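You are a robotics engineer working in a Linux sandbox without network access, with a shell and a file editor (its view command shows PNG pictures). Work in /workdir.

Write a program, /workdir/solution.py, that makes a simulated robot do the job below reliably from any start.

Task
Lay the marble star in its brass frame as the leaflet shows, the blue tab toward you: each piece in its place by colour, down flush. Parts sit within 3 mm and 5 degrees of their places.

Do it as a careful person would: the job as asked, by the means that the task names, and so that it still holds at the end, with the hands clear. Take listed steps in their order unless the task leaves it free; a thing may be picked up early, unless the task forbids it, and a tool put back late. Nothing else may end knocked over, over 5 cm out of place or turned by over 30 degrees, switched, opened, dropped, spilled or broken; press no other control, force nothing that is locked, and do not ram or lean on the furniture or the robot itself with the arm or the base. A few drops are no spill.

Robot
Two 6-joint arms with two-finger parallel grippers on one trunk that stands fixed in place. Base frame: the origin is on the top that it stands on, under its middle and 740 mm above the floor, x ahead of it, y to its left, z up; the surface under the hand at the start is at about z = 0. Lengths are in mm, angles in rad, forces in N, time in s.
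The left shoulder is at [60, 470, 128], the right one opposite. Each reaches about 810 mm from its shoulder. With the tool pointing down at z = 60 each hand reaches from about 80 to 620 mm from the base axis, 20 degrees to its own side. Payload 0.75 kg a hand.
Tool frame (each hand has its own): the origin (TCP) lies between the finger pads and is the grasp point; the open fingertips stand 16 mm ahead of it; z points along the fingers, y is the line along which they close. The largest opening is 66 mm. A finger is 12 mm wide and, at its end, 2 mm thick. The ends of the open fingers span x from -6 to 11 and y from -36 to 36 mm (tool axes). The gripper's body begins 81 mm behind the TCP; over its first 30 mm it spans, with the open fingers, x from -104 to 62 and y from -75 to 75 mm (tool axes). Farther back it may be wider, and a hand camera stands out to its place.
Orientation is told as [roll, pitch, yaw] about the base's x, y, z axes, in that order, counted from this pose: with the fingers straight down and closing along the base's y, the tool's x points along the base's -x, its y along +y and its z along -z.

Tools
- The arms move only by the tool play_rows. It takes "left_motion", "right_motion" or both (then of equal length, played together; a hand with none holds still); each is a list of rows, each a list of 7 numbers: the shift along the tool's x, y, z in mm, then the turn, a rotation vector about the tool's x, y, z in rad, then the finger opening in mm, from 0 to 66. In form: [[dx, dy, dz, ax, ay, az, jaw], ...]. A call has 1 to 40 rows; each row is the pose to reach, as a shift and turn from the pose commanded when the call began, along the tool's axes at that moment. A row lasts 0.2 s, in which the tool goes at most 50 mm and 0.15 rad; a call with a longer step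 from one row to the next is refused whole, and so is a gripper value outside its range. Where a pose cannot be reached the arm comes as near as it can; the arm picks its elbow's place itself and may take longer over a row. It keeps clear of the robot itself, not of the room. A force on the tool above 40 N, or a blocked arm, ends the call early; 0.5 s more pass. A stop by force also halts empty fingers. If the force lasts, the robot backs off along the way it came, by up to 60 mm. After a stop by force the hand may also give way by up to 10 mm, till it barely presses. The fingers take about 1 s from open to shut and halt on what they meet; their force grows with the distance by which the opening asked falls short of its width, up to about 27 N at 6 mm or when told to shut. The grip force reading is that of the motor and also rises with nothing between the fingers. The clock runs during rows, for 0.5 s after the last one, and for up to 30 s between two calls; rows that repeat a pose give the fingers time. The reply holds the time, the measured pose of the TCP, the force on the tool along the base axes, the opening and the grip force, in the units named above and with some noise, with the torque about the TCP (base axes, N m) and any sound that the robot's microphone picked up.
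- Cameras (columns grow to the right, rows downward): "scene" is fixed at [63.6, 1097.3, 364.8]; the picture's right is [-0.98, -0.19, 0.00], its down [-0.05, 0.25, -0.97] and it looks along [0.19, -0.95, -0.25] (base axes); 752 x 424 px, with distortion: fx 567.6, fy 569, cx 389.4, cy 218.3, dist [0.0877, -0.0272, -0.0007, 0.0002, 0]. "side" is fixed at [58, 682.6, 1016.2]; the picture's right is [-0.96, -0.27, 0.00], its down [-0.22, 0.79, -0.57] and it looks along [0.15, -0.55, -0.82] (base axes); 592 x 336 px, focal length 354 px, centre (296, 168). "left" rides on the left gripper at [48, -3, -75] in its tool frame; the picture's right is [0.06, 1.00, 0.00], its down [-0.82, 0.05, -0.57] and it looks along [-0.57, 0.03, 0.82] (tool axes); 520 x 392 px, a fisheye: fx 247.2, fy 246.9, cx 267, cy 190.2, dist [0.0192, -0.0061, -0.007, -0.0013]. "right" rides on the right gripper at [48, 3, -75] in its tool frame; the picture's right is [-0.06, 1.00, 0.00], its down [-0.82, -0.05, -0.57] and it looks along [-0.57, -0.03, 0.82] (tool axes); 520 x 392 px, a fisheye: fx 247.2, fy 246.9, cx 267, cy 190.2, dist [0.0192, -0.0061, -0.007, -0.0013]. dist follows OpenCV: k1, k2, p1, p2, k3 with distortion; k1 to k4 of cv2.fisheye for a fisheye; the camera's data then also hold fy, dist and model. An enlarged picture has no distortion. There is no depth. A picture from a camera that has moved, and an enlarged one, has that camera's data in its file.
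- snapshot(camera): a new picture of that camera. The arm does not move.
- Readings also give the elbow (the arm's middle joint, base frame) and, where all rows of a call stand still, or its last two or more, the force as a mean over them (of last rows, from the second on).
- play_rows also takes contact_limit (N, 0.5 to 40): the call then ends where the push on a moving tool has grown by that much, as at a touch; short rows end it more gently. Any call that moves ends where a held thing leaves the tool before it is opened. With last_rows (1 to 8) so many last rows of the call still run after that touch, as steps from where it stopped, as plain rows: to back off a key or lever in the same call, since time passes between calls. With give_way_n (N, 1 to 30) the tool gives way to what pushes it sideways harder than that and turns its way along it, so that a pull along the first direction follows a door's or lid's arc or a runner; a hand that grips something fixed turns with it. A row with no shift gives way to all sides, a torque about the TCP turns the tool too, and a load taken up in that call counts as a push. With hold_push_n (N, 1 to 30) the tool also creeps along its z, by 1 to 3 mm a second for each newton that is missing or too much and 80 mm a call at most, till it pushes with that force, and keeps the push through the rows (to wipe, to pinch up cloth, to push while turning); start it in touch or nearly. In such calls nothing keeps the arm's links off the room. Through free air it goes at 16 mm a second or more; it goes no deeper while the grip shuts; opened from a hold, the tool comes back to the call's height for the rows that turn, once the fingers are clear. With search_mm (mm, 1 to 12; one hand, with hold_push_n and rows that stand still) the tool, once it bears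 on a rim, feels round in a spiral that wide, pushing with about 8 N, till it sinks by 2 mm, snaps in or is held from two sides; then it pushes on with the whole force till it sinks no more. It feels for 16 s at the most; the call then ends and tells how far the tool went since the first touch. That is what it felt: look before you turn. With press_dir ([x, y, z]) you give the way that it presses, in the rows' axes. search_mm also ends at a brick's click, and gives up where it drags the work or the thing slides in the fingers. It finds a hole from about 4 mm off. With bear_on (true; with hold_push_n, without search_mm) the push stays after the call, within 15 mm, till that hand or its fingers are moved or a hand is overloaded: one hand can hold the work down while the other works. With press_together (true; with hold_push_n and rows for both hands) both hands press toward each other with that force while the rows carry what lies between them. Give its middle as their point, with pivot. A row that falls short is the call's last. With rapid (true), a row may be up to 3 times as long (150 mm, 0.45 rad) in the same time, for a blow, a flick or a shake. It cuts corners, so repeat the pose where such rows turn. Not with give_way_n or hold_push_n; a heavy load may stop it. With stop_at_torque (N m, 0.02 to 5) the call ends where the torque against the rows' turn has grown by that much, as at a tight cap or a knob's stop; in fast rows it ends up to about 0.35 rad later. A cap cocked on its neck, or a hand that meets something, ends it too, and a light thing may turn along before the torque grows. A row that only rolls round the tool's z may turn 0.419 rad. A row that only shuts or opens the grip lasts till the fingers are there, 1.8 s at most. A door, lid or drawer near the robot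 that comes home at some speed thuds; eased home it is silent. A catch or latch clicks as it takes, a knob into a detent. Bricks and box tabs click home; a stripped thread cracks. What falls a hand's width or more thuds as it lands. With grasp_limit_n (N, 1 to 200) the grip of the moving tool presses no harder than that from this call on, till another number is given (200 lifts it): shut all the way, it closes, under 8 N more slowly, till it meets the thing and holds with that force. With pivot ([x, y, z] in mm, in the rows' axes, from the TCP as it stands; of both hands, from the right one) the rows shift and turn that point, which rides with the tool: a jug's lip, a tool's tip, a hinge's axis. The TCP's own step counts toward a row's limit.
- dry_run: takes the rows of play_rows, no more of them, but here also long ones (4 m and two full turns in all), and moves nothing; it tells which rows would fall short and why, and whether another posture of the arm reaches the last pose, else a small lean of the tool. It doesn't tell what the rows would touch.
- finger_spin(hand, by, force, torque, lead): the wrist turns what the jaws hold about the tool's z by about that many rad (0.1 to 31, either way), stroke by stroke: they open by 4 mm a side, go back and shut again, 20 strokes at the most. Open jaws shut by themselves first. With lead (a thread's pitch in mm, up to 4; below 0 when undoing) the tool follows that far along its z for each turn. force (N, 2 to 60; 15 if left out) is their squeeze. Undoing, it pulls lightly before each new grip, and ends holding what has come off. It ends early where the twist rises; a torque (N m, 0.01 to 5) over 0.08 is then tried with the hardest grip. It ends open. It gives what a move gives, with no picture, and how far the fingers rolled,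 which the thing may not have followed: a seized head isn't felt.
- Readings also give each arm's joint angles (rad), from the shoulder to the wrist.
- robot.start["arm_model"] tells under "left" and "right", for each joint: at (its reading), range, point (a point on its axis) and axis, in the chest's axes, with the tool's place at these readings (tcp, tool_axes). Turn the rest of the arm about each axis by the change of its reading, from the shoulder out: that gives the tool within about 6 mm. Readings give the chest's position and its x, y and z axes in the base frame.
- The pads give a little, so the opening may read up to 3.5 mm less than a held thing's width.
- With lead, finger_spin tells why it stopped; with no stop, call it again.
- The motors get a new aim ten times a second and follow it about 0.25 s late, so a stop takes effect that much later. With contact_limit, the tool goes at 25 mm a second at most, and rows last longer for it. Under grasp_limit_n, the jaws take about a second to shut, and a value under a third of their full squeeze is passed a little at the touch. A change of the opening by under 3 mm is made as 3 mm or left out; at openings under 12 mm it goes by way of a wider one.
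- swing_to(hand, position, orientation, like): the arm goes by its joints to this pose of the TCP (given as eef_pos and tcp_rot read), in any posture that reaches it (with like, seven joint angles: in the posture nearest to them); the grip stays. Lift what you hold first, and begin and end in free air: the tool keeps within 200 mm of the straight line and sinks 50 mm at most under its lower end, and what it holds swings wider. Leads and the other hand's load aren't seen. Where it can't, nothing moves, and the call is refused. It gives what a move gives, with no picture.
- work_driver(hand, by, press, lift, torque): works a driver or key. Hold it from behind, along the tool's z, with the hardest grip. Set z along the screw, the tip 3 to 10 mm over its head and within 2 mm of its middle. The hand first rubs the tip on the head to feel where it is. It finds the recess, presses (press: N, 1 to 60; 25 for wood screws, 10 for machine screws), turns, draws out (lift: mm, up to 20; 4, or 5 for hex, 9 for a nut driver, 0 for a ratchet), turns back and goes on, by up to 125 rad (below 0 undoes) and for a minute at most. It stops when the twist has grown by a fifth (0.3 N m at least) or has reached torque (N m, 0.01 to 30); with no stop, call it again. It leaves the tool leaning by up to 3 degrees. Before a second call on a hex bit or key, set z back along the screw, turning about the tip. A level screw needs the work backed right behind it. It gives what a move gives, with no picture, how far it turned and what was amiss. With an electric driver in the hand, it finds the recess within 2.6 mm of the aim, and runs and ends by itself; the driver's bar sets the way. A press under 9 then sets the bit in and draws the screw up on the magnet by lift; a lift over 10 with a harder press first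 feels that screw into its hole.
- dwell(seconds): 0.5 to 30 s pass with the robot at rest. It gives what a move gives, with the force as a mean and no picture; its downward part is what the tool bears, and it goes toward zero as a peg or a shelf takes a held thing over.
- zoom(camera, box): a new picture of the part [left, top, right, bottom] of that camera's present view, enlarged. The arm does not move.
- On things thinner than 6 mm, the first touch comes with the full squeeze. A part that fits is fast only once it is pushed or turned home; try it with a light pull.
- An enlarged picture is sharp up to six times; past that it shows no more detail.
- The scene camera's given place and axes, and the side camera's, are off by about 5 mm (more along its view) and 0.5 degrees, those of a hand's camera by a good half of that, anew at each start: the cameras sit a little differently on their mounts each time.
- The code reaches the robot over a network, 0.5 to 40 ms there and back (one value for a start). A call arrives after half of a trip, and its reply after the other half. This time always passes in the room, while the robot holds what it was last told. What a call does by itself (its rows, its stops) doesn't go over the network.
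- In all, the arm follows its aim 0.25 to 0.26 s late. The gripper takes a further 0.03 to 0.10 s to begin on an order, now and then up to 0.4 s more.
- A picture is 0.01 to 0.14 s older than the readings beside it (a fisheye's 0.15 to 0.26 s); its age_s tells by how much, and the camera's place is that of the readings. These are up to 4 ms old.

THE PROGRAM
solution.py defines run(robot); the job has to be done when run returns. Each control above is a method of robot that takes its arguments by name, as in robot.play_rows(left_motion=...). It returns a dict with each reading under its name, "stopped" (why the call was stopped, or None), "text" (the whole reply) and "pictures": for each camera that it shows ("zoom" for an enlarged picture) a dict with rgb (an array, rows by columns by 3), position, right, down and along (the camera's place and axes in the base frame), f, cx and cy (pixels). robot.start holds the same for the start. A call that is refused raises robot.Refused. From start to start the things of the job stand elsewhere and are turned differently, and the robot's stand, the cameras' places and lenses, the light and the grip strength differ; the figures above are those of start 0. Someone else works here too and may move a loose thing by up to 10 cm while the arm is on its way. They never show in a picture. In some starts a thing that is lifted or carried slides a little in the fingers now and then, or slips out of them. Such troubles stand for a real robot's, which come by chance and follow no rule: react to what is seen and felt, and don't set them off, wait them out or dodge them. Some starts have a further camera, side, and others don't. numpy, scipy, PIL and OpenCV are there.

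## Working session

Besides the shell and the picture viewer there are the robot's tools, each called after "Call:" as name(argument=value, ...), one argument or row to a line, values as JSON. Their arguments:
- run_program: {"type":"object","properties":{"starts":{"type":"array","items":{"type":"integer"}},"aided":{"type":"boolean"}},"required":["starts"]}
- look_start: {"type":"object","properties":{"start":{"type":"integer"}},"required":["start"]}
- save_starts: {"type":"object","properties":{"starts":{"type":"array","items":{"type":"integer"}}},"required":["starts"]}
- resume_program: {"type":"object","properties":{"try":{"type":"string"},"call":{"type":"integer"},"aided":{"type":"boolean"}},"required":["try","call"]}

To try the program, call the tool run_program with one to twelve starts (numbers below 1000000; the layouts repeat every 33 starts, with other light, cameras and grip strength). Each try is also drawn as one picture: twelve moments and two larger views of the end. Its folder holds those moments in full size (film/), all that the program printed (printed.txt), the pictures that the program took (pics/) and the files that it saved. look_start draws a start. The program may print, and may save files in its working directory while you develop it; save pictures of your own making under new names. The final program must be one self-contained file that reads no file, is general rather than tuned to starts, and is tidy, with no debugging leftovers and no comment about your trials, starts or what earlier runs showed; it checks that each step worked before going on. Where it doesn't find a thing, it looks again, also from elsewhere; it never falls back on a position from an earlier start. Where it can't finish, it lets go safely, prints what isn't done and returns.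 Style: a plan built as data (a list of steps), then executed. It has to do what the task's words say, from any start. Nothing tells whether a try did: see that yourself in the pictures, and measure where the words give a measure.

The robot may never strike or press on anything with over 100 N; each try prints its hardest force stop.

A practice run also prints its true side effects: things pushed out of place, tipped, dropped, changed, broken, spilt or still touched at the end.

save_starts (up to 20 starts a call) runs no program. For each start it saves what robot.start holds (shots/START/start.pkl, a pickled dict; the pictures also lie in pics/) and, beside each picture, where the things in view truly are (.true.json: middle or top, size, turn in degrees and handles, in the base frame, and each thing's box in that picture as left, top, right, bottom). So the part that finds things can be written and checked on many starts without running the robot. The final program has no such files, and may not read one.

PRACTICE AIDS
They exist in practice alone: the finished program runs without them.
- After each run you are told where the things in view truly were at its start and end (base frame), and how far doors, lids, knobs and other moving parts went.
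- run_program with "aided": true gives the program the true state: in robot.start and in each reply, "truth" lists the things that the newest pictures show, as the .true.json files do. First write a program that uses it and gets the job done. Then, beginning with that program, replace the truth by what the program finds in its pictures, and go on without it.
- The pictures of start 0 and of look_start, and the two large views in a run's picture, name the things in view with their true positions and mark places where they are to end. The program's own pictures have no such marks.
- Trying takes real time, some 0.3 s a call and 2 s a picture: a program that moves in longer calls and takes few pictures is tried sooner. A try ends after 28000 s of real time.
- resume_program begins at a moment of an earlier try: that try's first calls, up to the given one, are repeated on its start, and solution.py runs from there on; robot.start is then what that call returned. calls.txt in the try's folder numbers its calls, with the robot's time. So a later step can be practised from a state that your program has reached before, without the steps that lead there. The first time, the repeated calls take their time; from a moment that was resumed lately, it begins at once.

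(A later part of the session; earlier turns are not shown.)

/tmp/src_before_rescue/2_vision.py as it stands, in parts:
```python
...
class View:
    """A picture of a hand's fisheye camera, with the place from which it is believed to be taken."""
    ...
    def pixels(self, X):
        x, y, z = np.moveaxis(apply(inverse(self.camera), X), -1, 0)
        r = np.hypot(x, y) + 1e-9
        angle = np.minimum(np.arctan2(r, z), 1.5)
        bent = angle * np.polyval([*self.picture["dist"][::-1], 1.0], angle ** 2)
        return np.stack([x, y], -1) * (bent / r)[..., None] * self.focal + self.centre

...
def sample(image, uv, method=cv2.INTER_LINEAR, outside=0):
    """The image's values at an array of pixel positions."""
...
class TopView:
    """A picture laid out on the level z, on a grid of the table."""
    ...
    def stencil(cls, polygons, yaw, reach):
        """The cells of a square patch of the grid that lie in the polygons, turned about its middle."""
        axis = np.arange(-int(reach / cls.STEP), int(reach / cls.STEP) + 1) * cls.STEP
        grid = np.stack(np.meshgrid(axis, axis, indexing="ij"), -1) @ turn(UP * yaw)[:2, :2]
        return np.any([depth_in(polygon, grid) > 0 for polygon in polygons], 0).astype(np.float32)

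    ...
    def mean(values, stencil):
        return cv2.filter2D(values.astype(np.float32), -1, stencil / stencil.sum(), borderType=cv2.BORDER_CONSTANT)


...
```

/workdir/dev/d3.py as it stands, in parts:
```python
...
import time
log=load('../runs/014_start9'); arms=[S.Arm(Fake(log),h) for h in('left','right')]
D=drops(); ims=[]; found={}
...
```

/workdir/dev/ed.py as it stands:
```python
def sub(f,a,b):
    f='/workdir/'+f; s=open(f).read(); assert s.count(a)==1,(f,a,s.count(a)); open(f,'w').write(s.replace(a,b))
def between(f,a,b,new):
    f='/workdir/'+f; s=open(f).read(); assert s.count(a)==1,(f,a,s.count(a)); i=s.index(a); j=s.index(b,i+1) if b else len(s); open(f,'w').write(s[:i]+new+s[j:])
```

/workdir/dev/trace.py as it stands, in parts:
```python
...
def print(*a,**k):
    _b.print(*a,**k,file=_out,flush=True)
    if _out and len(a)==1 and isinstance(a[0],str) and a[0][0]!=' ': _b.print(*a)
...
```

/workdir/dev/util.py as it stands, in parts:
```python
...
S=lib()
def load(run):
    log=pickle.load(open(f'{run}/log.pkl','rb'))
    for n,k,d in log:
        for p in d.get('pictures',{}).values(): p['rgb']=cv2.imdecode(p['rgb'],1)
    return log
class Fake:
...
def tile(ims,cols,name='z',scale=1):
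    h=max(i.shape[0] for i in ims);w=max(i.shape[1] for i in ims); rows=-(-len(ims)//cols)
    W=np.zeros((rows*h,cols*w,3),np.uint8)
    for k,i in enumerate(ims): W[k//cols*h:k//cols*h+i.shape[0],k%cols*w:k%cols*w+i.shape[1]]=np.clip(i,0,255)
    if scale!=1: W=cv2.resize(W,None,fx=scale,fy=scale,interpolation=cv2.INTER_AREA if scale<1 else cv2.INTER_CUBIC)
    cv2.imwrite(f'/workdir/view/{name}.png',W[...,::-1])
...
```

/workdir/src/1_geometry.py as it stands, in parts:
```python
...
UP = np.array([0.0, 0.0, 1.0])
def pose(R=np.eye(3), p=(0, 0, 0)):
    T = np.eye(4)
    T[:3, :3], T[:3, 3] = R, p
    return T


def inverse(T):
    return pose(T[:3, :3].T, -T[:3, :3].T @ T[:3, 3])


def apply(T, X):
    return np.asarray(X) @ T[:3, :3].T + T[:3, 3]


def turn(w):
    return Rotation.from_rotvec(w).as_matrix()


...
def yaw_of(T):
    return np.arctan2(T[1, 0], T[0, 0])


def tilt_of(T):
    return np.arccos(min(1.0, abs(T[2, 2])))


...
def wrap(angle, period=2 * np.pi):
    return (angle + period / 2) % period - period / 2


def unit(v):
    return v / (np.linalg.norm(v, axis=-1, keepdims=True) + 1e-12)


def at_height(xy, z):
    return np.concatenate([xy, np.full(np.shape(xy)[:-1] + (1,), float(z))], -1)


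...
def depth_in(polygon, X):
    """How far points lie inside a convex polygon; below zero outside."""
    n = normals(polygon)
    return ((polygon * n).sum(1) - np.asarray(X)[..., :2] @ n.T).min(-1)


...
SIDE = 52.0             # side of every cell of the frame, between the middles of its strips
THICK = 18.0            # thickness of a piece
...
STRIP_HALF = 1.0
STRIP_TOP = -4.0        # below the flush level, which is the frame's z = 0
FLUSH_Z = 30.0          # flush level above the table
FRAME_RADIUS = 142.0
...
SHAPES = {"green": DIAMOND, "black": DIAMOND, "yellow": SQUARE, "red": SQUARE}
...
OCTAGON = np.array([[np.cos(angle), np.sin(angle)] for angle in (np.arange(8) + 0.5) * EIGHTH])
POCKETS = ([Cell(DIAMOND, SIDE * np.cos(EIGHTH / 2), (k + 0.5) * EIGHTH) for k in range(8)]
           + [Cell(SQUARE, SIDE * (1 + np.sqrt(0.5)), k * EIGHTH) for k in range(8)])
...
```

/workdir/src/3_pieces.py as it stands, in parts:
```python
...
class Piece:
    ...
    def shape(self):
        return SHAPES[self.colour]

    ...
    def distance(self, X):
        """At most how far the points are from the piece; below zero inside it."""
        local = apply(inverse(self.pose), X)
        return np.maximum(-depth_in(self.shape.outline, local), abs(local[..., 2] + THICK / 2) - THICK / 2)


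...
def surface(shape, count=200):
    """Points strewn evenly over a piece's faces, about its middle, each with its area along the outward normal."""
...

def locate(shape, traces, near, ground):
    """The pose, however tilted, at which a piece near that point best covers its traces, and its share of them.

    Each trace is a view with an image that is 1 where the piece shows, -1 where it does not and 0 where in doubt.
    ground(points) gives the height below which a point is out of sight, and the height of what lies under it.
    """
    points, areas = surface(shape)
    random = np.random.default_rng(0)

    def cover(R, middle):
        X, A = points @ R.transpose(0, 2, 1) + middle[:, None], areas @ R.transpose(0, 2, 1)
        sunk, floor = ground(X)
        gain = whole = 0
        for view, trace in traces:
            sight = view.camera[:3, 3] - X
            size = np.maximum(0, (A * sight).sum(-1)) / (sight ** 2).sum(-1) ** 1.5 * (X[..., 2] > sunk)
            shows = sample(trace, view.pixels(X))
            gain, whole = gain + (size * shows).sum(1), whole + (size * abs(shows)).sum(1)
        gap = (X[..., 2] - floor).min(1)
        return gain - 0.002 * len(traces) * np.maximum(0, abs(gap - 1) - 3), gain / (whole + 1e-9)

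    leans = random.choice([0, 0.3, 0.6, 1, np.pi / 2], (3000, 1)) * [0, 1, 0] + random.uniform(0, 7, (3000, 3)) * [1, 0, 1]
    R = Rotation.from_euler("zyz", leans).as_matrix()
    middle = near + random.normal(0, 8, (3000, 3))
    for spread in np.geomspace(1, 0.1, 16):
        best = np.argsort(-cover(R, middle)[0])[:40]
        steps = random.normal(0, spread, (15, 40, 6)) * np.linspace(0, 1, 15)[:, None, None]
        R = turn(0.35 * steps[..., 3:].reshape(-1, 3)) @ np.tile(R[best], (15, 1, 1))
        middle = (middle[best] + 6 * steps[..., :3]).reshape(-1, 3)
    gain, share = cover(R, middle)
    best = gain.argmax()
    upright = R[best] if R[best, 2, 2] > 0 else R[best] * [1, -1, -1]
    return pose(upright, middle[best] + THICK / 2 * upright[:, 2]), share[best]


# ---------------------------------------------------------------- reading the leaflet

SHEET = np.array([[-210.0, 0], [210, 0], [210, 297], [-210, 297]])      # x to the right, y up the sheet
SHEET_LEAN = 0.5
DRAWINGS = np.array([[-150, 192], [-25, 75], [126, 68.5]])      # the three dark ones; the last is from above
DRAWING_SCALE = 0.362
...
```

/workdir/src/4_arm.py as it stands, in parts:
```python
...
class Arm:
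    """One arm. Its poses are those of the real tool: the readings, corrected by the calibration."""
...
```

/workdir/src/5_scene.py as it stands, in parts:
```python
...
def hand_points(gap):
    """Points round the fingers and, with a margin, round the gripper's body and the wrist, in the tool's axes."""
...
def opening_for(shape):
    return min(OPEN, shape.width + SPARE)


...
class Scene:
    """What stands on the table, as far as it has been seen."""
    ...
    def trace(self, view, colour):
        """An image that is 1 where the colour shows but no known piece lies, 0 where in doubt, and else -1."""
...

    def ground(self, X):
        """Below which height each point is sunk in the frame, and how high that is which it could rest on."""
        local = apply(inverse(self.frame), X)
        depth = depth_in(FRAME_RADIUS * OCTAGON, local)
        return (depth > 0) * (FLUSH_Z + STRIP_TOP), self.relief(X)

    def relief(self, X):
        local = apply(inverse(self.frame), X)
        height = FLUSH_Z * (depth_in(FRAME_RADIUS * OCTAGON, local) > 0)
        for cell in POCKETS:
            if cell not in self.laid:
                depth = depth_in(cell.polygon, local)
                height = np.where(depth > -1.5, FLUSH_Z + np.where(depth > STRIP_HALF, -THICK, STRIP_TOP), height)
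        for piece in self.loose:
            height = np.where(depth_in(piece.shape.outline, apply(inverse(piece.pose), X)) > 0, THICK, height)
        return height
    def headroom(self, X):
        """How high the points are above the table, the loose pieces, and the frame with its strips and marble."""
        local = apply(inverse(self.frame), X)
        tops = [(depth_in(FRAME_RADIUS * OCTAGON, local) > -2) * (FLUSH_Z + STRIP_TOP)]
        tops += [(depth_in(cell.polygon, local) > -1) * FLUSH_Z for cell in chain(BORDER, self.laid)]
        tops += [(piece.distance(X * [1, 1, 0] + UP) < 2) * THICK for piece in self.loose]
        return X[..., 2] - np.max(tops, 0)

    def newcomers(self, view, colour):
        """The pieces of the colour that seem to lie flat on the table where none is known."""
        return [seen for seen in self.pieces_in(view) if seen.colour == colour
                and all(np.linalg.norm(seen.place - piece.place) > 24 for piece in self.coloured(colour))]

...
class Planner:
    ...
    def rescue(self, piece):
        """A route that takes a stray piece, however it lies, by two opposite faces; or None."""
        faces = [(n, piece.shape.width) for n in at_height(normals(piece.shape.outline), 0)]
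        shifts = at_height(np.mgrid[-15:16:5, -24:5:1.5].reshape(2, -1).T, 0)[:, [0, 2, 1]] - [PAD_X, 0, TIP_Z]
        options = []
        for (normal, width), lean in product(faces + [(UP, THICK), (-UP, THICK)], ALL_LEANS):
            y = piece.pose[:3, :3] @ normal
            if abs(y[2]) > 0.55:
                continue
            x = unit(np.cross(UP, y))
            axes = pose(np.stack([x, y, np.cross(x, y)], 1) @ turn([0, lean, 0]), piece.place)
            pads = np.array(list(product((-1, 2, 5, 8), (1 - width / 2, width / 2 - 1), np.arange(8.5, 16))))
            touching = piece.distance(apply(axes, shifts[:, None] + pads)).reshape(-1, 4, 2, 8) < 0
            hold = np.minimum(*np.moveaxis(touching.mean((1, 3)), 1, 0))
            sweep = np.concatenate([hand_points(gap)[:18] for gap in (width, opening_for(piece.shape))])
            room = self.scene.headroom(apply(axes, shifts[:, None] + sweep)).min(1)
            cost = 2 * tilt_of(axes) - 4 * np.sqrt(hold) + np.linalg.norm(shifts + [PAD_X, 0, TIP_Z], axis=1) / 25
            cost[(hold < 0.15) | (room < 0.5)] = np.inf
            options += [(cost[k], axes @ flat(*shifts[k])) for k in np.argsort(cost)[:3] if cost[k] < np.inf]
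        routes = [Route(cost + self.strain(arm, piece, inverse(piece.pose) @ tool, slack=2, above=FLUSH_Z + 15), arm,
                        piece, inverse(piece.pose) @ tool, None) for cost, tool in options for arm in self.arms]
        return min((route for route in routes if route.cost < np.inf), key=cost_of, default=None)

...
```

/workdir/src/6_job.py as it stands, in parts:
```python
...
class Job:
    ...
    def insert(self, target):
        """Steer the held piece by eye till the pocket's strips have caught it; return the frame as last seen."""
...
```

View /workdir/view/z.png

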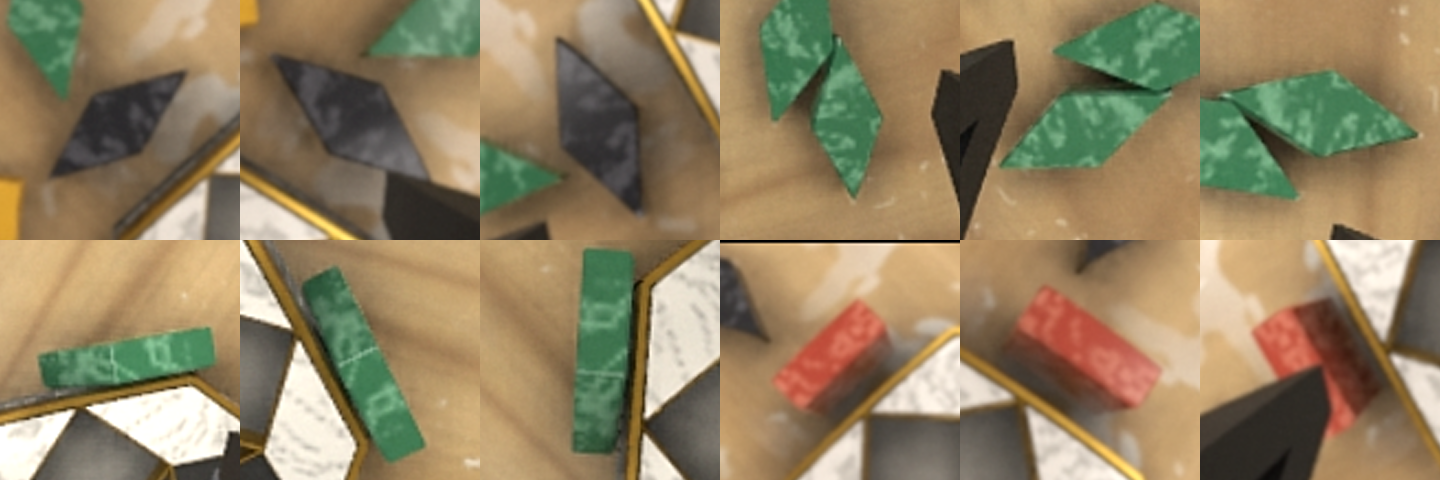

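Call:
run_program(
  starts=[25,27],
  aided=true,
)

```text
start 25: the program ran to its end; ended at 1712 s after 842 calls; force stops 0; side effects: none; picture: runs/017_start25/film.png
truly, at the start (base frame, mm): green marble diamond middle [88.0, 294.0, 9.0], turned 86.0 degrees; black marble diamond middle [296.0, -199.0, 9.0], turned -110.0 degrees; green marble diamond middle [283.0, 278.0, 9.0], turned 22.0 degrees; black marble diamond middle [172.0, -361.0, 9.0], turned 72.0 degrees; green marble diamond middle [397.0, 296.0, 9.0], turned 91.0 degrees; black marble diamond middle [290.0, -371.0, 9.0], turned -97.0 degrees; green marble diamond middle [395.0, -186.0, 9.0], turned 85.0 degrees; black marble diamond middle [637.0, 407.0, 9.0], turned -26.0 degrees; yellow marble square middle [458.0, 426.0, 9.0], turned -113.0 degrees; red marble square middle [167.0, -115.0, 9.0], turned -41.0 degrees; yellow marble square middle [660.0, -178.0, 9.0], turned 56.0 degrees; red marble square middle [235.0, 503.0, 9.0], turned -174.0 degrees; yellow marble square middle [568.0, -207.0, 9.0], turned 69.0 degrees; red marble square middle [357.0, 450.0, 9.0], turned -124.0 degrees; yellow marble square middle [313.0, 352.0, 9.0], turned -95.0 degrees; red marble square middle [194.0, -224.0, 9.0], turned -35.0 degrees
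truly, at the end (base frame, mm): green marble diamond middle [390.0, 89.0, 21.0], turned -158.0 degrees; black marble diamond middle [389.0, 52.0, 21.0], turned -23.0 degrees; green marble diamond middle [363.0, 26.0, 21.0], turned -68.0 degrees; black marble diamond middle [326.0, 26.0, 21.0], turned -113.0 degrees; green marble diamond middle [326.0, 114.0, 21.0], turned 112.0 degrees; black marble diamond middle [300.0, 88.0, 21.0], turned 158.0 degrees; green marble diamond middle [300.0, 52.0, 21.0], turned 22.0 degrees; black marble diamond middle [363.0, 115.0, 21.0], turned -112.0 degrees; yellow marble square middle [434.0, 70.0, 21.0], turned 135.0 degrees; red marble square middle [282.0, 132.0, 21.0], turned 0.0 degrees; yellow marble square middle [344.0, -19.0, 21.0], turned 135.0 degrees; red marble square middle [282.0, 7.0, 21.0], turned 90.0 degrees; yellow marble square middle [256.0, 70.0, 21.0], turned 45.0 degrees; red marble square middle [408.0, 132.0, 21.0], turned -180.0 degrees; yellow marble square middle [345.0, 159.0, 21.0], turned -135.0 degrees; red marble square middle [407.0, 7.0, 21.0], turned 0.0 degrees
green diamond at 22 degrees: let go
green diamond at 112 degrees: let go
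green diamond at 292 degrees: let go
black diamond at 68 degrees: let go
black diamond at 338 degrees: let go
black diamond at 338 degrees: the piece does not show between the fingers
black diamond at 338 degrees: the piece is no longer where it was
black diamond at 158 degrees: let go
black diamond at 247 degrees: let go
yellow square at 90 degrees: let go
yellow square at 180 degrees: let go
yellow square at 180 degrees: the piece has shifted too far in the fingers
yellow square at 180 degrees: the piece has shifted too far in the fingers
yellow square at 270 degrees: let go
red square at 45 degrees: let go
red square at 135 degrees: let go
The star is laid.
wall 1070 s

start 27: the program ran to its end; ended at 1827 s after 904 calls; force stops 0; side effects: none; picture: runs/017_start27/film.png
truly, at the start (base frame, mm): green marble diamond middle [23.0, 295.0, 9.0], turned 118.0 degrees; black marble diamond middle [296.0, -124.0, 9.0], turned -57.0 degrees; green marble diamond middle [335.0, 370.0, 9.0], turned -66.0 degrees; black marble diamond middle [227.0, -249.0, 9.0], turned -127.0 degrees; green marble diamond middle [578.0, 357.0, 9.0], turned 25.0 degrees; black marble diamond middle [236.0, -357.0, 9.0], turned -140.0 degrees; green marble diamond middle [429.0, -177.0, 9.0], turned -92.0 degrees; black marble diamond middle [296.0, 516.0, 9.0], turned 144.0 degrees; yellow marble square middle [111.0, 69.0, 9.0], turned -139.0 degrees; red marble square middle [104.0, -287.0, 9.0], turned 86.0 degrees; yellow marble square middle [442.0, -270.0, 9.0], turned -90.0 degrees; red marble square middle [503.0, 520.0, 9.0], turned 124.0 degrees; yellow marble square middle [157.0, -130.0, 9.0], turned 84.0 degrees; red marble square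 middle [423.0, 266.0, 9.0], turned -88.0 degrees; yellow marble square middle [231.0, 292.0, 9.0], turned -161.0 degrees; red marble square middle [559.0, -233.0, 9.0], turned -149.0 degrees
truly, at the end (base frame, mm): green marble diamond middle [390.0, 88.0, 21.0], turned -158.0 degrees; black marble diamond middle [300.0, 88.0, 21.0], turned -23.0 degrees; green marble diamond middle [327.0, 114.0, 21.0], turned -67.0 degrees; black marble diamond middle [326.0, 26.0, 21.0], turned -112.0 degrees; green marble diamond middle [301.0, 51.0, 21.0], turned 23.0 degrees; black marble diamond middle [390.0, 51.0, 21.0], turned -22.0 degrees; green marble diamond middle [363.0, 26.0, 21.0], turned 112.0 degrees; black marble diamond middle [364.0, 114.0, 21.0], turned 67.0 degrees; yellow marble square middle [434.0, 70.0, 21.0], turned -135.0 degrees; red marble square middle [282.0, 7.0, 21.0], turned 90.0 degrees; yellow marble square middle [256.0, 69.0, 21.0], turned -135.0 degrees; red marble square middle [282.0, 133.0, 21.0], turned 0.0 degrees; yellow marble square middle [345.0, -19.0, 21.0], turned 45.0 degrees; red marble square middle [408.0, 133.0, 21.0], turned -90.0 degrees; yellow marble square middle [345.0, 159.0, 21.0], turned -135.0 degrees; red marble square middle [408.0, 7.0, 21.0], turned 0.0 degrees
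green diamond at 22 degrees: let go
green diamond at 292 degrees: let go
black diamond at 68 degrees: let go
black diamond at 338 degrees: let go
black diamond at 338 degrees: the fingers missed the piece
black diamond at 158 degrees: let go
black diamond at 247 degrees: let go
black diamond at 247 degrees: the fingers missed the piece
black diamond at 247 degrees: the fingers missed the piece
black diamond at 247 degrees: the fingers missed the piece
black diamond at 247 degrees: the fingers missed the piece
yellow square at 180 degrees: let go
red square at 45 degrees: let go
red square at 315 degrees: let go
red square at 225 degrees: let go
red square at 225 degrees: the piece has shifted too far in the fingers
The star is laid.
wall 1157 s
```

```bash
cd /workdir && cat > dev/rc.sh <<'EOF'
#!/bin/bash
for r in "$@"; do echo "## $r"; grep -E "INJECT|found|seize|draw|^[a-z]+ (diamond|square) at|seat False|felt|Stopped|gone" /workdir/runs/$r/trace.txt | sed -E 's/ +/ /g; s/\[ /[/g; s/\. / /g; s/\.\]/]/g; s/([0-9]\.[0-9])[0-9]/\1/g; s/ t=[0-9]+//; s/^[a-z]+ (diamond|square) at [0-9]+ degrees//; s/array//g' | grep -v "let go" | tr '\n' ';' | sed 's/; INJECT/\nINJECT/g'; echo; done
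EOF
chmod +x dev/rc.sh; dev/rc.sh 017_start25 017_start27
```

```text
## 017_start25
 held [0.8 0.2 -0.0 0.0 -0.7 0.0] sup 1.0/84 n1 INJECT r 138 #70; found green [209 210 8] level r 195 err [-2 0 -1] true z 9 tilt 0 #85; held [-0.4 0.2 -1.5 0.1 -0.1 0.0] sup 0.9/77 n1 INJECT r 156 #112; found green [383 276 8] level r 208 err [-2 2 -1] true z 9 tilt 0 #127; held [0.0 0.1 -0.0 0 -0.3 0.1] sup 1.0/82 n1 INJECT r 9 #154; found green [332 137 39] tilt 16 share 0.8 r 67 err [-1 1 -0] true z 39 tilt 14 #169; seize left cost -3.5 tip [331.9 136.8 38.9] cant -0.2 tilt 0.2 side #169; seized gap 33.2; felt -0.2 0.9/157; held [-0.8 0.1 -1.2 0.2 1.0 -0.1] sup 0.8/70 n1 INJECT r 114 #240; found black [437 236 8] level r 189 err [-2 3 -1] true z 9 tilt 180 #257; held [-0.9 0.1 -1.2 0.2 -0.4 -0.0] sup 1.0/83 n1 INJECT r 111 #299; found black [234 21 40] tilt 12 share 0.7 r 121 err [0 2 1] true z 39 tilt 0 #314; seize right cost -3.7 tip [234.3 20.9 40.4] cant -0.0 tilt 0.0 side #314; seized gap 33.4;: the piece does not show between the fingers; review: gone [('black', ([146., -2., 9]))] new [('black', ([96., 64., 9]))];: the piece is no longer where it was; felt -0.1 0.9/91; held [0.8 0.1 0.4 0.1 -0.3 0.3 ] sup 1.0/84 n1 INJECT r 135 #382; found black [168 11 8] level r 187 err [0 -2 -1] true z 9 tilt 0 #397; held [0.8 -0.0 0.4 0.0 0.3 -0.0] sup 1.0/61 n1 INJECT r 139 #426; found black [268 -79 20] tilt 71 share 0.3 r 169 err [7 5 3] true z 17 tilt 90 #442; seize right cost -3.3 tip [267.6 -79.4 19.5] cant 0.3 tilt 0.3 face #442; seized gap 17.2; found black [282 -146 8] level r 226 err [3 1 -1] true z 9 tilt 0 #463; felt 0.1 0.9/114; held [-0.1 0.1 0.5 -0.0 1.8 0.0] sup 0.9/77 n1 INJECT r 117 #498; found yellow [373 249 8] level r 180 err [-2 2 -1] true z 9 tilt 0 #513; held [-0.0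 -0.1 1.6 0.1 -0.6 -0.2] sup 0.9/57 n1 INJECT r 133 #563; found yellow [335 -102 9] level r 173 err [1 0 -0] true z 9 tilt 0 #578;: the piece has shifted too far in the fingers;: the piece has shifted too far in the fingers; held [0.0 -0.1 0.7 0.0 -0.5 -0.0] sup 0.9/76 n1 INJECT r 117 #664; found yellow [213 -23 9] level r 162 err [1 -0 0] true z 9 tilt 0 #681; held [-0.1 0.2 0.0 -0.0 0.6 -0.0] sup 0.9/73 n1 INJECT r 126 #711; found red [352 239 8] level r 168 err [-3 2 -1] true z 9 tilt 0 #726; held [-0.1 0.2 1.2 -0.3 -0.6 0.1] sup 0.9/72 n1 INJECT r 140 #754; found red [198 -40 9] level r 184 err [2 0 -0] true z 9 tilt 0 #770; felt -0.7 1.0/75;
## 017_start27
 held [0.6 0.1 -0.5 0.1 -0.2 0.1] sup 0.9/81 n1 INJECT r 120 #70; found green [224 181 8] level r 175 err [10 -4 -1] true z 9 tilt 0 #85; held [-0.7 0.2 -0.7 -0.4 1.2 0.3] sup 1.0/78 n1 INJECT r 102 #131; found green [398 -86 29] tilt 43 share 0.7 r 157 err [9 -5 2] true z 27 tilt 31 #147; seize right cost -3.6 tip [398.3 -86.3 27.7] cant -0.1 tilt 0.1 side #147; seized gap 33.9; found green [389 -146 8] level r 214 err [10 -4 -1] true z 9 tilt 0 #168; felt -0.3 0.9/165; draw left [590.0 351.6 16.9] tilt 0.3 cost 0.4 to [572.5 394.5 17.7] #196; held [0.2 0.1 0.6 0.0 0.1 0 ] sup 1.0/83 n1 INJECT r 163 #227; found black [346 284 8] level r 219 err [11 -3 -1] true z 9 tilt 0 #242; felt -0.1 0.9/72; held [0.0 0.1 -0.2 -0.0 0.0 -0.0] sup 1.0/83 n1 INJECT r 34 #289; found black [313 18 45] tilt 36 share 0.4 r 63 err [8 -4 7] true z 38 tilt 5 #306; seize left cost -3.0 tip [313.2 18.4 44.5] cant -0.4 tilt 0.4 side #306;: the fingers missed the piece; found black [306 3 40] tilt 37 share 0.6 r 80 err [7 -3 7] true z 33 tilt 23 #324; seize left cost -3.5 tip [306.7 2.8 38.6 ] cant 0.2 tilt 0.2 side #324; seized gap 32.9; held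 [-0.4 0.1 -0.3 -0 -0.1 0.0] sup 1.0/83 n1 INJECT r 82 #376; found black [234 28 38] tilt 5 share 0.8 r 128 err [11 -4 -1] true z 39 tilt 0 #391; seize left cost -3.8 tip [233.9 28.1 37.9] cant 0.0 tilt 0.0 side #391; seized gap 33.6; held [-0.7 0.0 -0.1 0.0 -0.2 0.0] sup 1.0/80 n1 INJECT r 74 #432; found black [312 -50 42] tilt 21 share 0.7 r 123 err [12 -2 3] true z 39 tilt 0 #449; seize right cost -3.4 tip [312.1 -49.6 42.3] cant -0.2 tilt 0.2 side #449;: the fingers missed the piece; found black [324 -53 42] tilt 23 share 0.6 r 122 err [8 -7 3] true z 39 tilt 0 #466; seize right cost -3.3 tip [324.2 -52.8 41.9] cant 0.3 tilt 0.3 side #466;: the fingers missed the piece; found black [319 -43 40] tilt 14 share 0.6 r 114 err [8 -7 1] true z 39 tilt 0 #482; draw right [326.8 -36.1 51.5] tilt 0.0 cost 0.0 to [350.8 -54.1 51.5] #483; found black [340 -55 42] tilt 24 share 0.5 r 121 err [8 -5 3] true z 39 tilt 0 #498; seize right cost -3.3 tip [340.0 -54.7 41.6] cant 0.3 tilt 0.3 side #498;: the fingers missed the piece; found black [343 -35 37] tilt 41 share 0.3 r 102 err [9 -5 2] true z 35 tilt 23 #516; seize right cost -3.1 tip [342.7 -35.6 38.4] cant 0.2 tilt 0.3 side #516;: the fingers missed the piece; found black [336 -34 38] tilt 30 share 0.3 r 101 err [9 -10 3] true z 35 tilt 22 #532; draw right [321.7 -60.9 61.7] tilt 0.0 cost 0.0 to [291.7 -61.2 61.7] #533; found black [337 -30 35] tilt 16 share 0.5 r 97 err [10 -6 -1] true z 36 tilt 16 #548; seize right cost -3.9 tip [337.1 -30.0 35.2] cant 0.0 tilt 0.0 side #548; seized gap 33.2; felt -0.1 0.9/123; held [-1.2 0.1 0.2 0.1 -0.9 -0.1] sup 0.9/70 n1 INJECT r 124 #656; found yellow [349 -101 8] level r 167 err [10 -5 -1] true z 9 tilt 0 #672; held [-0.2 0.1 -0.7 0.0 0.7 0.0] sup 0.9/75 n1 INJECT r 156 #703; found red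 [439 248 27] tilt 5 share 0.9 r 201 err [10 -4 0] true z 27 tilt 0 #718; seize left cost -3.9 tip [439.4 248.2 27.2] cant 0.0 tilt 0.0 side #718; seized gap 48.3; held [0.1 0.1 0.9 -0.0 1.4 -0.0] sup 0.9/75 n1 INJECT r 116 #775; found red [399 -81 23] tilt 53 share 0.9 r 152 err [9 -6 -1] true z 24 tilt 53 #791; seize right cost -3.9 tip [398.7 -80.6 22.6] cant -0.0 tilt 0.0 side #791; seized gap 48.3; found red [412 -131 8] level r 204 err [10 -5 -1] true z 9 tilt 0 #814; held [-0.0 0.1 -0.3 -0.1 -0.6 -0.0] sup 0.9/75 n1 INJECT r 137 #847; found red [236 -96 8] level r 201 err [9 -5 -1] true z 9 tilt 0 #863;: the piece has shifted too far in the fingers;
```

```bash
cd /workdir/dev && cat > f1.py <<'EOF'
from util import *
_log=load('../runs/014_start9'); arms=[S.Arm(Fake(_log),h) for h in('left','right')]
def finds(pattern='0*'):
    "the examine triples: views round a clue with the true stray"
    out=[]
    for run in sorted(glob.glob(f'../runs/{pattern}/finds.pkl')):
        D=pickle.load(open(run,'rb'))
        for d in D:
            if not d['colour'] or not d['shots'] or d['shots'][0]['truth'] is None: continue
            d['run']=run[8:-10]; d['views']=[]; d['id']='%s#%d'%(d['run'][1:].replace('_start','/'),d['shots'][-1]['call'])
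            for s in d['shots']:
                v=S.View(s['pic'],s['camera'],s['gains']); v.hidden=s['hidden'].copy(); d['views'].append(v)
            sc=d['scene']=S.Scene(arms); sc.frame=d['frame']; sc.sheet=d['sheet']; sc.laid={S.POCKETS[k]:c for k,c in d['laid'].items()}; sc.loose=[S.Piece(c,P) for c,P in d['loose']]
            all_=[t for s in d['shots'] for t in s['truth']]
            fr=[t for t in all_ if 'frame' in t['name']]
            d['off']=off=np.r_[d['frame'][:2,3]-[345,70],0]
            tr=[dict(t,centre=t['centre']+off) for t in all_ if t['name'].startswith(d['colour'])]
            known=[(d['frame']@S.POCKETS[k].pose)[:2,3] for k,c in d['laid'].items() if c==d['colour']]
            tr=[t for t in tr if not any(np.linalg.norm(k-t['centre'][:2])<14 and t['centre'][2]<22 for k in known) and not any(c==d['colour'] and np.linalg.norm(P[:2,3]-t['centre'][:2])<16 and t['centre'][2]<10 for c,P in d['loose'])]
            d['true']=min(tr,key=lambda t:np.linalg.norm(d['point'][:2]-t['centre'][:2])) if tr else None
            out.append(d)
    return out
def wire(im,v,T,sh,M,col):
    C=[S.at_height(sh.outline,0),S.at_height(sh.outline,-18)]
    segs=[(c[k-1],c[k]) for c in C for k in range(4)]+[(C[0][k],C[1][k]) for k in range(4)]
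    for a,b in segs:
        u=v.pixels(S.apply(T,np.linspace(a,b,4)))@M[:,:2].T+M[:,2]; cv2.polylines(im,[np.round(u*8).astype(np.int32)],False,col,1,cv2.LINE_AA,3)
def patch(v,img,centre,k=1.6,n=220):
    c=v.pixels(np.array(centre)); M=np.array([[k,0,n/2-k*c[0]],[0,k,n/2-k*c[1]]])
    if img.ndim==2: img=np.dstack([img*127+128]*3)
    return cv2.warpAffine(np.clip(img,0,255).astype(np.uint8),M,(n,n),flags=cv2.INTER_CUBIC),M
EOF
python -c "
from f1 import *
D=[d for d in finds() if len(d['views'])==3 and d['colour']=='black' and d['true']['centre'][2]>10]
print([(d['id'],d['true']['tilt']) for d in D]); ims=[]
for d in [D[k] for k in (1,2,3,5,9)]:
    for v in d['views']:
        ims+=[patch(v,v.rgb,d['true']['centre'])[0],patch(v,d['scene'].trace(v,'black'),d['true']['centre'])[0]]
tile(ims,6)
"; grep -h -A3 '"name": "brass\|frame' ../shots/2[57]/pics/000_scene.true.json | head -20
```

```text
[('17/25#314', 0), ('17/25#442', 90), ('17/27#306', 5), ('17/27#324', 23), ('17/27#391', 0), ('17/27#449', 0), ('17/27#466', 0), ('17/27#482', 0), ('17/27#498', 0), ('17/27#516', 23), ('17/27#532', 22), ('17/27#548', 16)]
```

View /workdir/view/z.png

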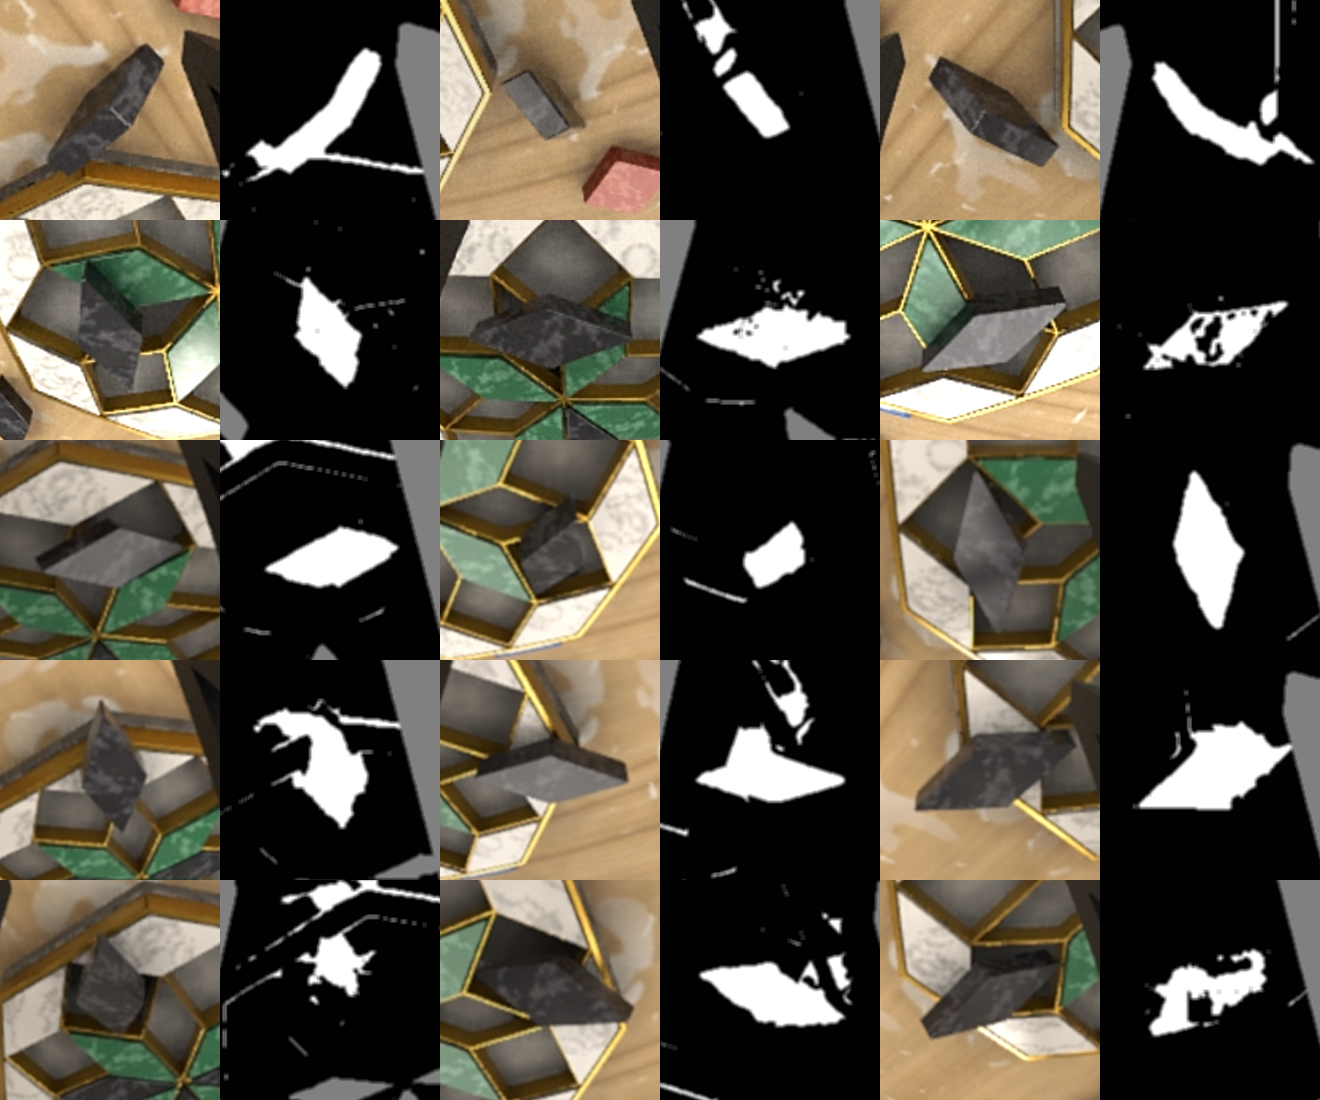

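```bash
cd /workdir && python - <<'EOF'
import sys; sys.path.insert(0,'/workdir/dev')
from ed import *
between('src/3_pieces.py','def locate(shape, traces, near, ground):','# ---------------------------------------------------------------- reading the leaflet','''def locate(shape, traces, near, ground):
    """The pose, however tilted, in which a piece near that point best covers its traces; and how well it does.

    Each trace is a view with an image that is 1 where the piece shows, -1 where it does not and 0 where in doubt.
    ground(points) gives the height of what lies under each point, and that below which it is out of sight.
    Upright faces may mirror other colours, and a piece that lies low is likelier than one on tiptoe.
    """
    points, areas = surface(shape)
    random, corner = np.random.default_rng(0), near[:2] - 120
    heights = np.stack(ground(at_height(np.mgrid[:240, :240].T + corner, 0)), -1).astype(np.float32)

    def score(R, middle):
        X, A = points @ R.transpose(0, 2, 1) + middle[:, None], areas @ R.transpose(0, 2, 1)
        floor, rim = np.moveaxis(sample(heights, X[..., :2] - corner, cv2.INTER_NEAREST), -1, 0)
        trust = np.clip(2 * unit(A)[..., 2] - 0.4, TRUST, 1)
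        cover = 0
        for view, trace in traces:
            sight = view.camera[:3, 3] - X
            size = np.maximum(0, (A * unit(sight)).sum(-1)) * (X[..., 2] > rim)
            shows = sample(trace, view.pixels(X))
            cover += (size * np.where(shows > 0, 0.5 + 0.5 * trust, trust) * shows).sum(1) / len(traces)
        gap = (X[..., 2] - floor).min(1)
        return cover - HARD * np.maximum(0, abs(gap) - SLACK) - LOW * (middle[:, 2] - near[2])

    leans = random.choice([0, 0.3, 0.6, 1, np.pi / 2], (4000, 1)) * [0, 1, 0] + random.uniform(0, 7, (4000, 3)) * [1, 0, 1]
    R, middle = Rotation.from_euler("zyz", leans).as_matrix(), near + random.normal(0, 8, (4000, 3))
    best = np.argsort(-score(R, middle))[:60]
    for spread in np.geomspace(1, 0.08, 24):
        steps = random.normal(0, spread, (len(best), 12, 6)) * np.linspace(0, 1, 12)[:, None]
        R = turn(0.35 * steps[..., 3:].reshape(-1, 3)) @ np.repeat(R[best], 12, 0)
        middle = (middle[best, None] + 6 * steps[..., :3]).reshape(-1, 3)
        scores = score(R, middle)
        best = scores.reshape(-1, 12).argmax(1) + 12 * np.arange(len(best)) if spread > 0.3 else np.argsort(-scores)[:30]
    R, middle = R[best[0]], middle[best[0]]
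    upright = R if R[2, 2] > 0 else R * [1, -1, -1]
    return pose(upright, middle + THICK / 2 * upright[:, 2]), scores.max() / (SIDE * shape.width)
TRUST,HARD,SLACK,LOW=0.25,80,1,12


''')
between('src/5_scene.py','    def ground(self, X):','    def newcomers(self, view, colour):','''    def ground(self, X):
        """The height of what lies under the points, and that of the frame's strips where they are over the frame."""
        local = apply(inverse(self.frame), X)
        framed = depth_in(FRAME_RADIUS * OCTAGON, local) > 0
        floor = FLUSH_Z * framed
        for cell in POCKETS:
            if cell not in self.laid:
                depth = depth_in(cell.polygon, local)
                floor = np.where(depth > -1.5, np.minimum(floor, FLUSH_Z - np.where(depth > STRIP_HALF, THICK, -STRIP_TOP)),
                                 floor)
        for piece in self.loose:
            floor = np.where(piece.distance(X * [1, 1, 0] + UP) < 0, THICK, floor)
        return floor, (FLUSH_Z + STRIP_TOP) * framed

''')
sub('src/5_scene.py','''            sweep = np.concatenate([hand_points(gap)[:18] for gap in (width, opening_for(piece.shape))])
            room = self.scene.headroom(apply(axes, shifts[:, None] + sweep)).min(1)
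''','''            sweep = np.concatenate([hand_points(gap)[:18] for gap in (width - 2, opening_for(piece.shape) + 2)])
            sweep = apply(axes, shifts[:, None] + sweep)
            room = (sweep[..., 2] - np.maximum(*self.scene.ground(sweep))).min(1)
''')
EOF
cat > dev/f2.py <<'EOF'
from f1 import *
import d1,time
def cases():
    out=[]
    for d in finds():
        t=d['true']
        if len(d['views'])==3 and t and (t['centre'][2]>10 or t['tilt']%180>3) and np.linalg.norm(d['point'][:2]-t['centre'][:2])<40: out.append(d)
    return out
def judge(d,T):
    t=d['true']; pc=S.Piece(d['colour'],T); tt=min(t['tilt'],180-t['tilt']); sh=pc.shape
    e=pc.place-t['centre']; dy=np.degrees(S.wrap(S.yaw_of(T)-np.radians(t['yaw'])-(np.pi/4 if sh is S.SQUARE else 0),sh.period)) if tt<45 else 0
    return np.r_[e,np.degrees(S.tilt_of(T))-tt,dy]
if __name__=='__main__':
    D=cases()
    for arg in sys.argv[1:] or ['']:
        exec(arg,S.__dict__); E=[]; t0=time.time()
        for d in D:
            tr=d.setdefault('tr',[(v,d['scene'].trace(v,d['colour'])) for v in d['views']])
            T,s=S.locate(S.SHAPES[d['colour']],tr,d['point'],d['scene'].ground); e=judge(d,T); E.append(e); d['T']=T
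            if len(sys.argv)<3: print(d['id'],d['colour'],'z %.0f tilt %d'%(d['true']['centre'][2],d['true']['tilt']),'err',e.round(),'s %.2f'%s)
        E=np.array(E); print(arg,'rms',np.sqrt((E**2).mean(0)),'mean',E.mean(0),'bad',((abs(E)>[5,5,4,12,12]).any(1)).sum(),'/',len(E),'%.1fs'%((time.time()-t0)/len(D)))
EOF
cd dev && python f2.py
```

```text
17/25#169 green z 39 tilt 14 err [-0. -0. -2. -2.  1.] s 0.39
17/25#314 black z 39 tilt 0 err [-2. -0. -1.  0.  0.] s 0.60
17/25#442 black z 17 tilt 90 err [ 3.  0. -1. -0.  0.] s 0.49
17/27#147 green z 27 tilt 31 err [-1. -0. -2.  0.  2.] s 0.62
17/27#306 black z 38 tilt 5 err [ 1. -1. -2.  2.  2.] s 0.38
17/27#324 black z 33 tilt 23 err [ 1. -1. -1. -1.  2.] s 0.49
17/27#391 black z 39 tilt 0 err [ 0.  0. -1.  0.  3.] s 0.67
17/27#449 black z 39 tilt 0 err [-0.  1. -1.  0.  2.] s 0.47
17/27#466 black z 39 tilt 0 err [-1. -1. -1.  0. -1.] s 0.55
17/27#482 black z 39 tilt 0 err [-1. -1. -1.  0.  1.] s 0.58
17/27#498 black z 39 tilt 0 err [-1. -1. -1.  0.  1.] s 0.53
17/27#516 black z 35 tilt 23 err [-5. -6.  1. -1. -3.] s 0.18
17/27#532 black z 35 tilt 22 err [-1. -2. -0. -3. -0.] s 0.28
17/27#548 black z 36 tilt 16 err [-1. -2. -1.  1.  2.] s 0.53
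17/27#718 red z 27 tilt 0 err [-0.  0. -1.  0.  2.] s 0.25
17/27#791 red z 24 tilt 53 err [-2. -2. -1. -5.  0.] s 0.52
 rms [1.66 1.72 1.14 1.64 1.53] mean [-0.58 -0.9  -0.93 -0.43  0.77] bad 1 / 16 1.1s
```

```bash
cd /workdir && python - <<'EOF'
import sys; sys.path.insert(0,'/workdir/dev')
from ed import *
f='src/3_pieces.py'
between(f,'    def score(R, middle):','# ---------------------------------------------------------------- reading the leaflet','''    def rate(R, middle):
        X, A = points @ R.transpose(0, 2, 1) + middle[:, None], areas @ R.transpose(0, 2, 1)
        floor, rim = np.moveaxis(sample(heights, X[..., :2] - corner, cv2.INTER_NEAREST), -1, 0)
        trust, cover = np.clip(2 * unit(A)[..., 2] - 0.4, 0.25, 1), 0
        for view, trace in traces:
            size = np.maximum(0, (A * unit(view.camera[:3, 3] - X)).sum(-1)) * (X[..., 2] > rim)
            shows = sample(trace, view.pixels(X))
            cover += (size * np.where(shows > 0, 0.5 + 0.5 * trust, trust) * shows).sum(1) / len(traces)
        gap = (X[..., 2] - floor).min(1)
        return cover - 80 * np.maximum(0, abs(gap) - 1) - 12 * middle[:, 2], cover / (SIDE * shape.width)

    angles = random.uniform(0, 2 * np.pi, (4000, 3))
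    angles[:, 1] = random.choice([0, 0.3, 0.6, 1, np.pi / 2], 4000)
    R, middle = Rotation.from_euler("zyz", angles).as_matrix(), near + random.normal(0, 8, (4000, 3))
    best = np.argsort(-rate(R, middle)[0])[:60]
    for spread in np.geomspace(1, 0.08, 24):
        steps = random.normal(0, spread, (len(best), 12, 6)) * np.linspace(0, 1, 12)[:, None]
        R = turn(0.35 * steps[..., 3:].reshape(-1, 3)) @ np.repeat(R[best], 12, 0)
        middle = (middle[best, None] + 6 * steps[..., :3]).reshape(-1, 3)
        score, cover = rate(R, middle)
        best_of_each = score.reshape(-1, 12).argmax(1) + 12 * np.arange(len(best))
        best = best_of_each if spread > 0.3 else np.argsort(-score)[:30]
    R, middle = R[best[0]], middle[best[0]]
    upright = R if R[2, 2] > 0 else R * [1, -1, -1]
    return pose(upright, middle + THICK / 2 * upright[:, 2]), cover[best[0]]


''')
EOF
cd dev && cat > f3.py <<'EOF'
from f1 import *
# clue scores: true stray against the best place elsewhere
for d in finds():
    t=d['true']
    if d['colour']!='black' or not t: continue
    sc=d['scene']; out=[]
    for v in d['views']:
        tr,top=sc.trace(v,'black'),S.TopView(v,25)
        sh=S.sample(tr,v.pixels(top.points))*top.seen; s=top.mean(sh,top.stencil([13*S.OCTAGON],0,14))
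        near=np.linalg.norm(top.points[...,:2]-t['centre'][:2],axis=-1)<50
        p=top.points[~near][s[~near].argmax()]
        out.append('%.2f/%.2f(r%.0f)'%(s[near].max() if near.any() else -9,s[~near].max(),np.linalg.norm(p[:2]-sc.frame[:2,3])))
    print(d['id'],'z%.0f'%t['centre'][2],*out,end=' | ')
    if len(d['views'])==3:
        tr=[(v,sc.trace(v,'black')) for v in d['views']]; print('cover %.2f'%S.locate(S.DIAMOND,tr,d['point'],sc.ground)[1],end=' ')
        T,c=S.locate(S.DIAMOND,tr,p,sc.ground); print('false %.2f'%c if np.linalg.norm(T[:2,3]-t['centre'][:2])>25 else '')
EOF
python f3.py
```

```text
17/25#250 z9 0.02/0.01(r145) 1.00/0.27(r202) | 17/25#257 z9 1.00/0.00(r139) 1.00/0.79(r240) 1.00/1.00(r333) | cover 0.56 false 0.32
17/25#307 z39 1.00/0.34(r144) | 17/25#314 z39 1.00/0.62(r143) 1.00/0.70(r143) 1.00/0.00(r211) | cover 0.69 false 0.00
17/25#390 z9 0.73/0.69(r145) | 17/25#397 z9 1.00/0.70(r145) 1.00/0.72(r143) 1.00/0.00(r147) | cover 0.64 false 0.15
17/25#435 z17 0.76/0.01(r145) | 17/25#442 z17 0.79/0.01(r153) 0.67/0.07(r146) 0.80/0.62(r143) | cover 0.42 false -0.07
17/25#456 z9 1.00/0.01(r155) | 17/25#463 z9 1.00/0.01(r155) 1.00/0.08(r212) 1.00/0.00(r462) | cover 0.62 false 0.00
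17/27#235 z9 1.00/0.00(r149) | 17/27#242 z9 1.00/0.00(r69) 1.00/0.60(r196) 0.73/0.52(r282) | cover 0.55 false 0.05
17/27#299 z38 0.37/0.05(r94) 1.00/0.00(r291) | 17/27#306 z38 1.00/0.22(r306) 1.00/0.47(r144) 0.77/0.16(r223) | cover 0.44 false -0.04
17/27#316 z33 0.98/0.20(r303) | 17/27#324 z33 1.00/0.13(r146) 0.99/0.16(r199) 1.00/0.53(r142) | cover 0.55 false -0.02
17/27#384 z39 0.99/0.13(r146) | 17/27#391 z39 1.00/0.66(r144) 1.00/0.62(r142) 1.00/0.15(r162) | cover 0.76 
17/27#441 z39 1.00/0.57(r176) | 17/27#449 z39 1.00/0.27(r76) 1.00/0.10(r225) 1.00/0.47(r143) | cover 0.65 false 0.01
17/27#458 z39 1.00/0.06(r308) | 17/27#466 z39 1.00/0.07(r305) 1.00/0.14(r199) 1.00/0.48(r143) | cover 0.64 false -0.04
17/27#475 z39 1.00/0.09(r307) | 17/27#482 z39 1.00/0.05(r62) 1.00/0.08(r199) 1.00/0.50(r143) | cover 0.67 false -0.02
17/27#490 z39 1.00/0.05(r308) | 17/27#498 z39 1.00/0.01(r145) 1.00/0.05(r225) 1.00/0.21(r142) | cover 0.62 false -0.02
17/27#509 z35 0.34/0.00(r472) 1.00/0.16(r236) | 17/27#516 z35 0.89/0.03(r309) 1.00/0.27(r200) 0.85/0.39(r142) | cover 0.26 false -0.13
17/27#525 z35 0.80/0.00(r429) | 17/27#532 z35 0.70/0.03(r304) 1.00/0.28(r199) 0.99/0.41(r142) | cover 0.34 false -0.01
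17/27#540 z36 0.89/0.00(r302) | 17/27#548 z36 0.95/0.00(r358) 1.00/0.13(r131) 1.00/0.04(r155) | cover 0.60 false -0.00
```

```bash
cd /workdir/dev && python -c "
from f1 import *
D={d['id']:d for d in finds()}; ims=[]
for k,i in (('17/25#257',1),('17/25#257',2),('17/25#397',1)):
    d=D[k]; v=d['views'][i]; tr=d['scene'].trace(v,'black'); ims+=[v.rgb,np.dstack([tr*127+128]*3)]
ims=ims[0::2]+ims[1::2]
tile(ims,3,scale=.85)
"
```

```text
(no output)
```

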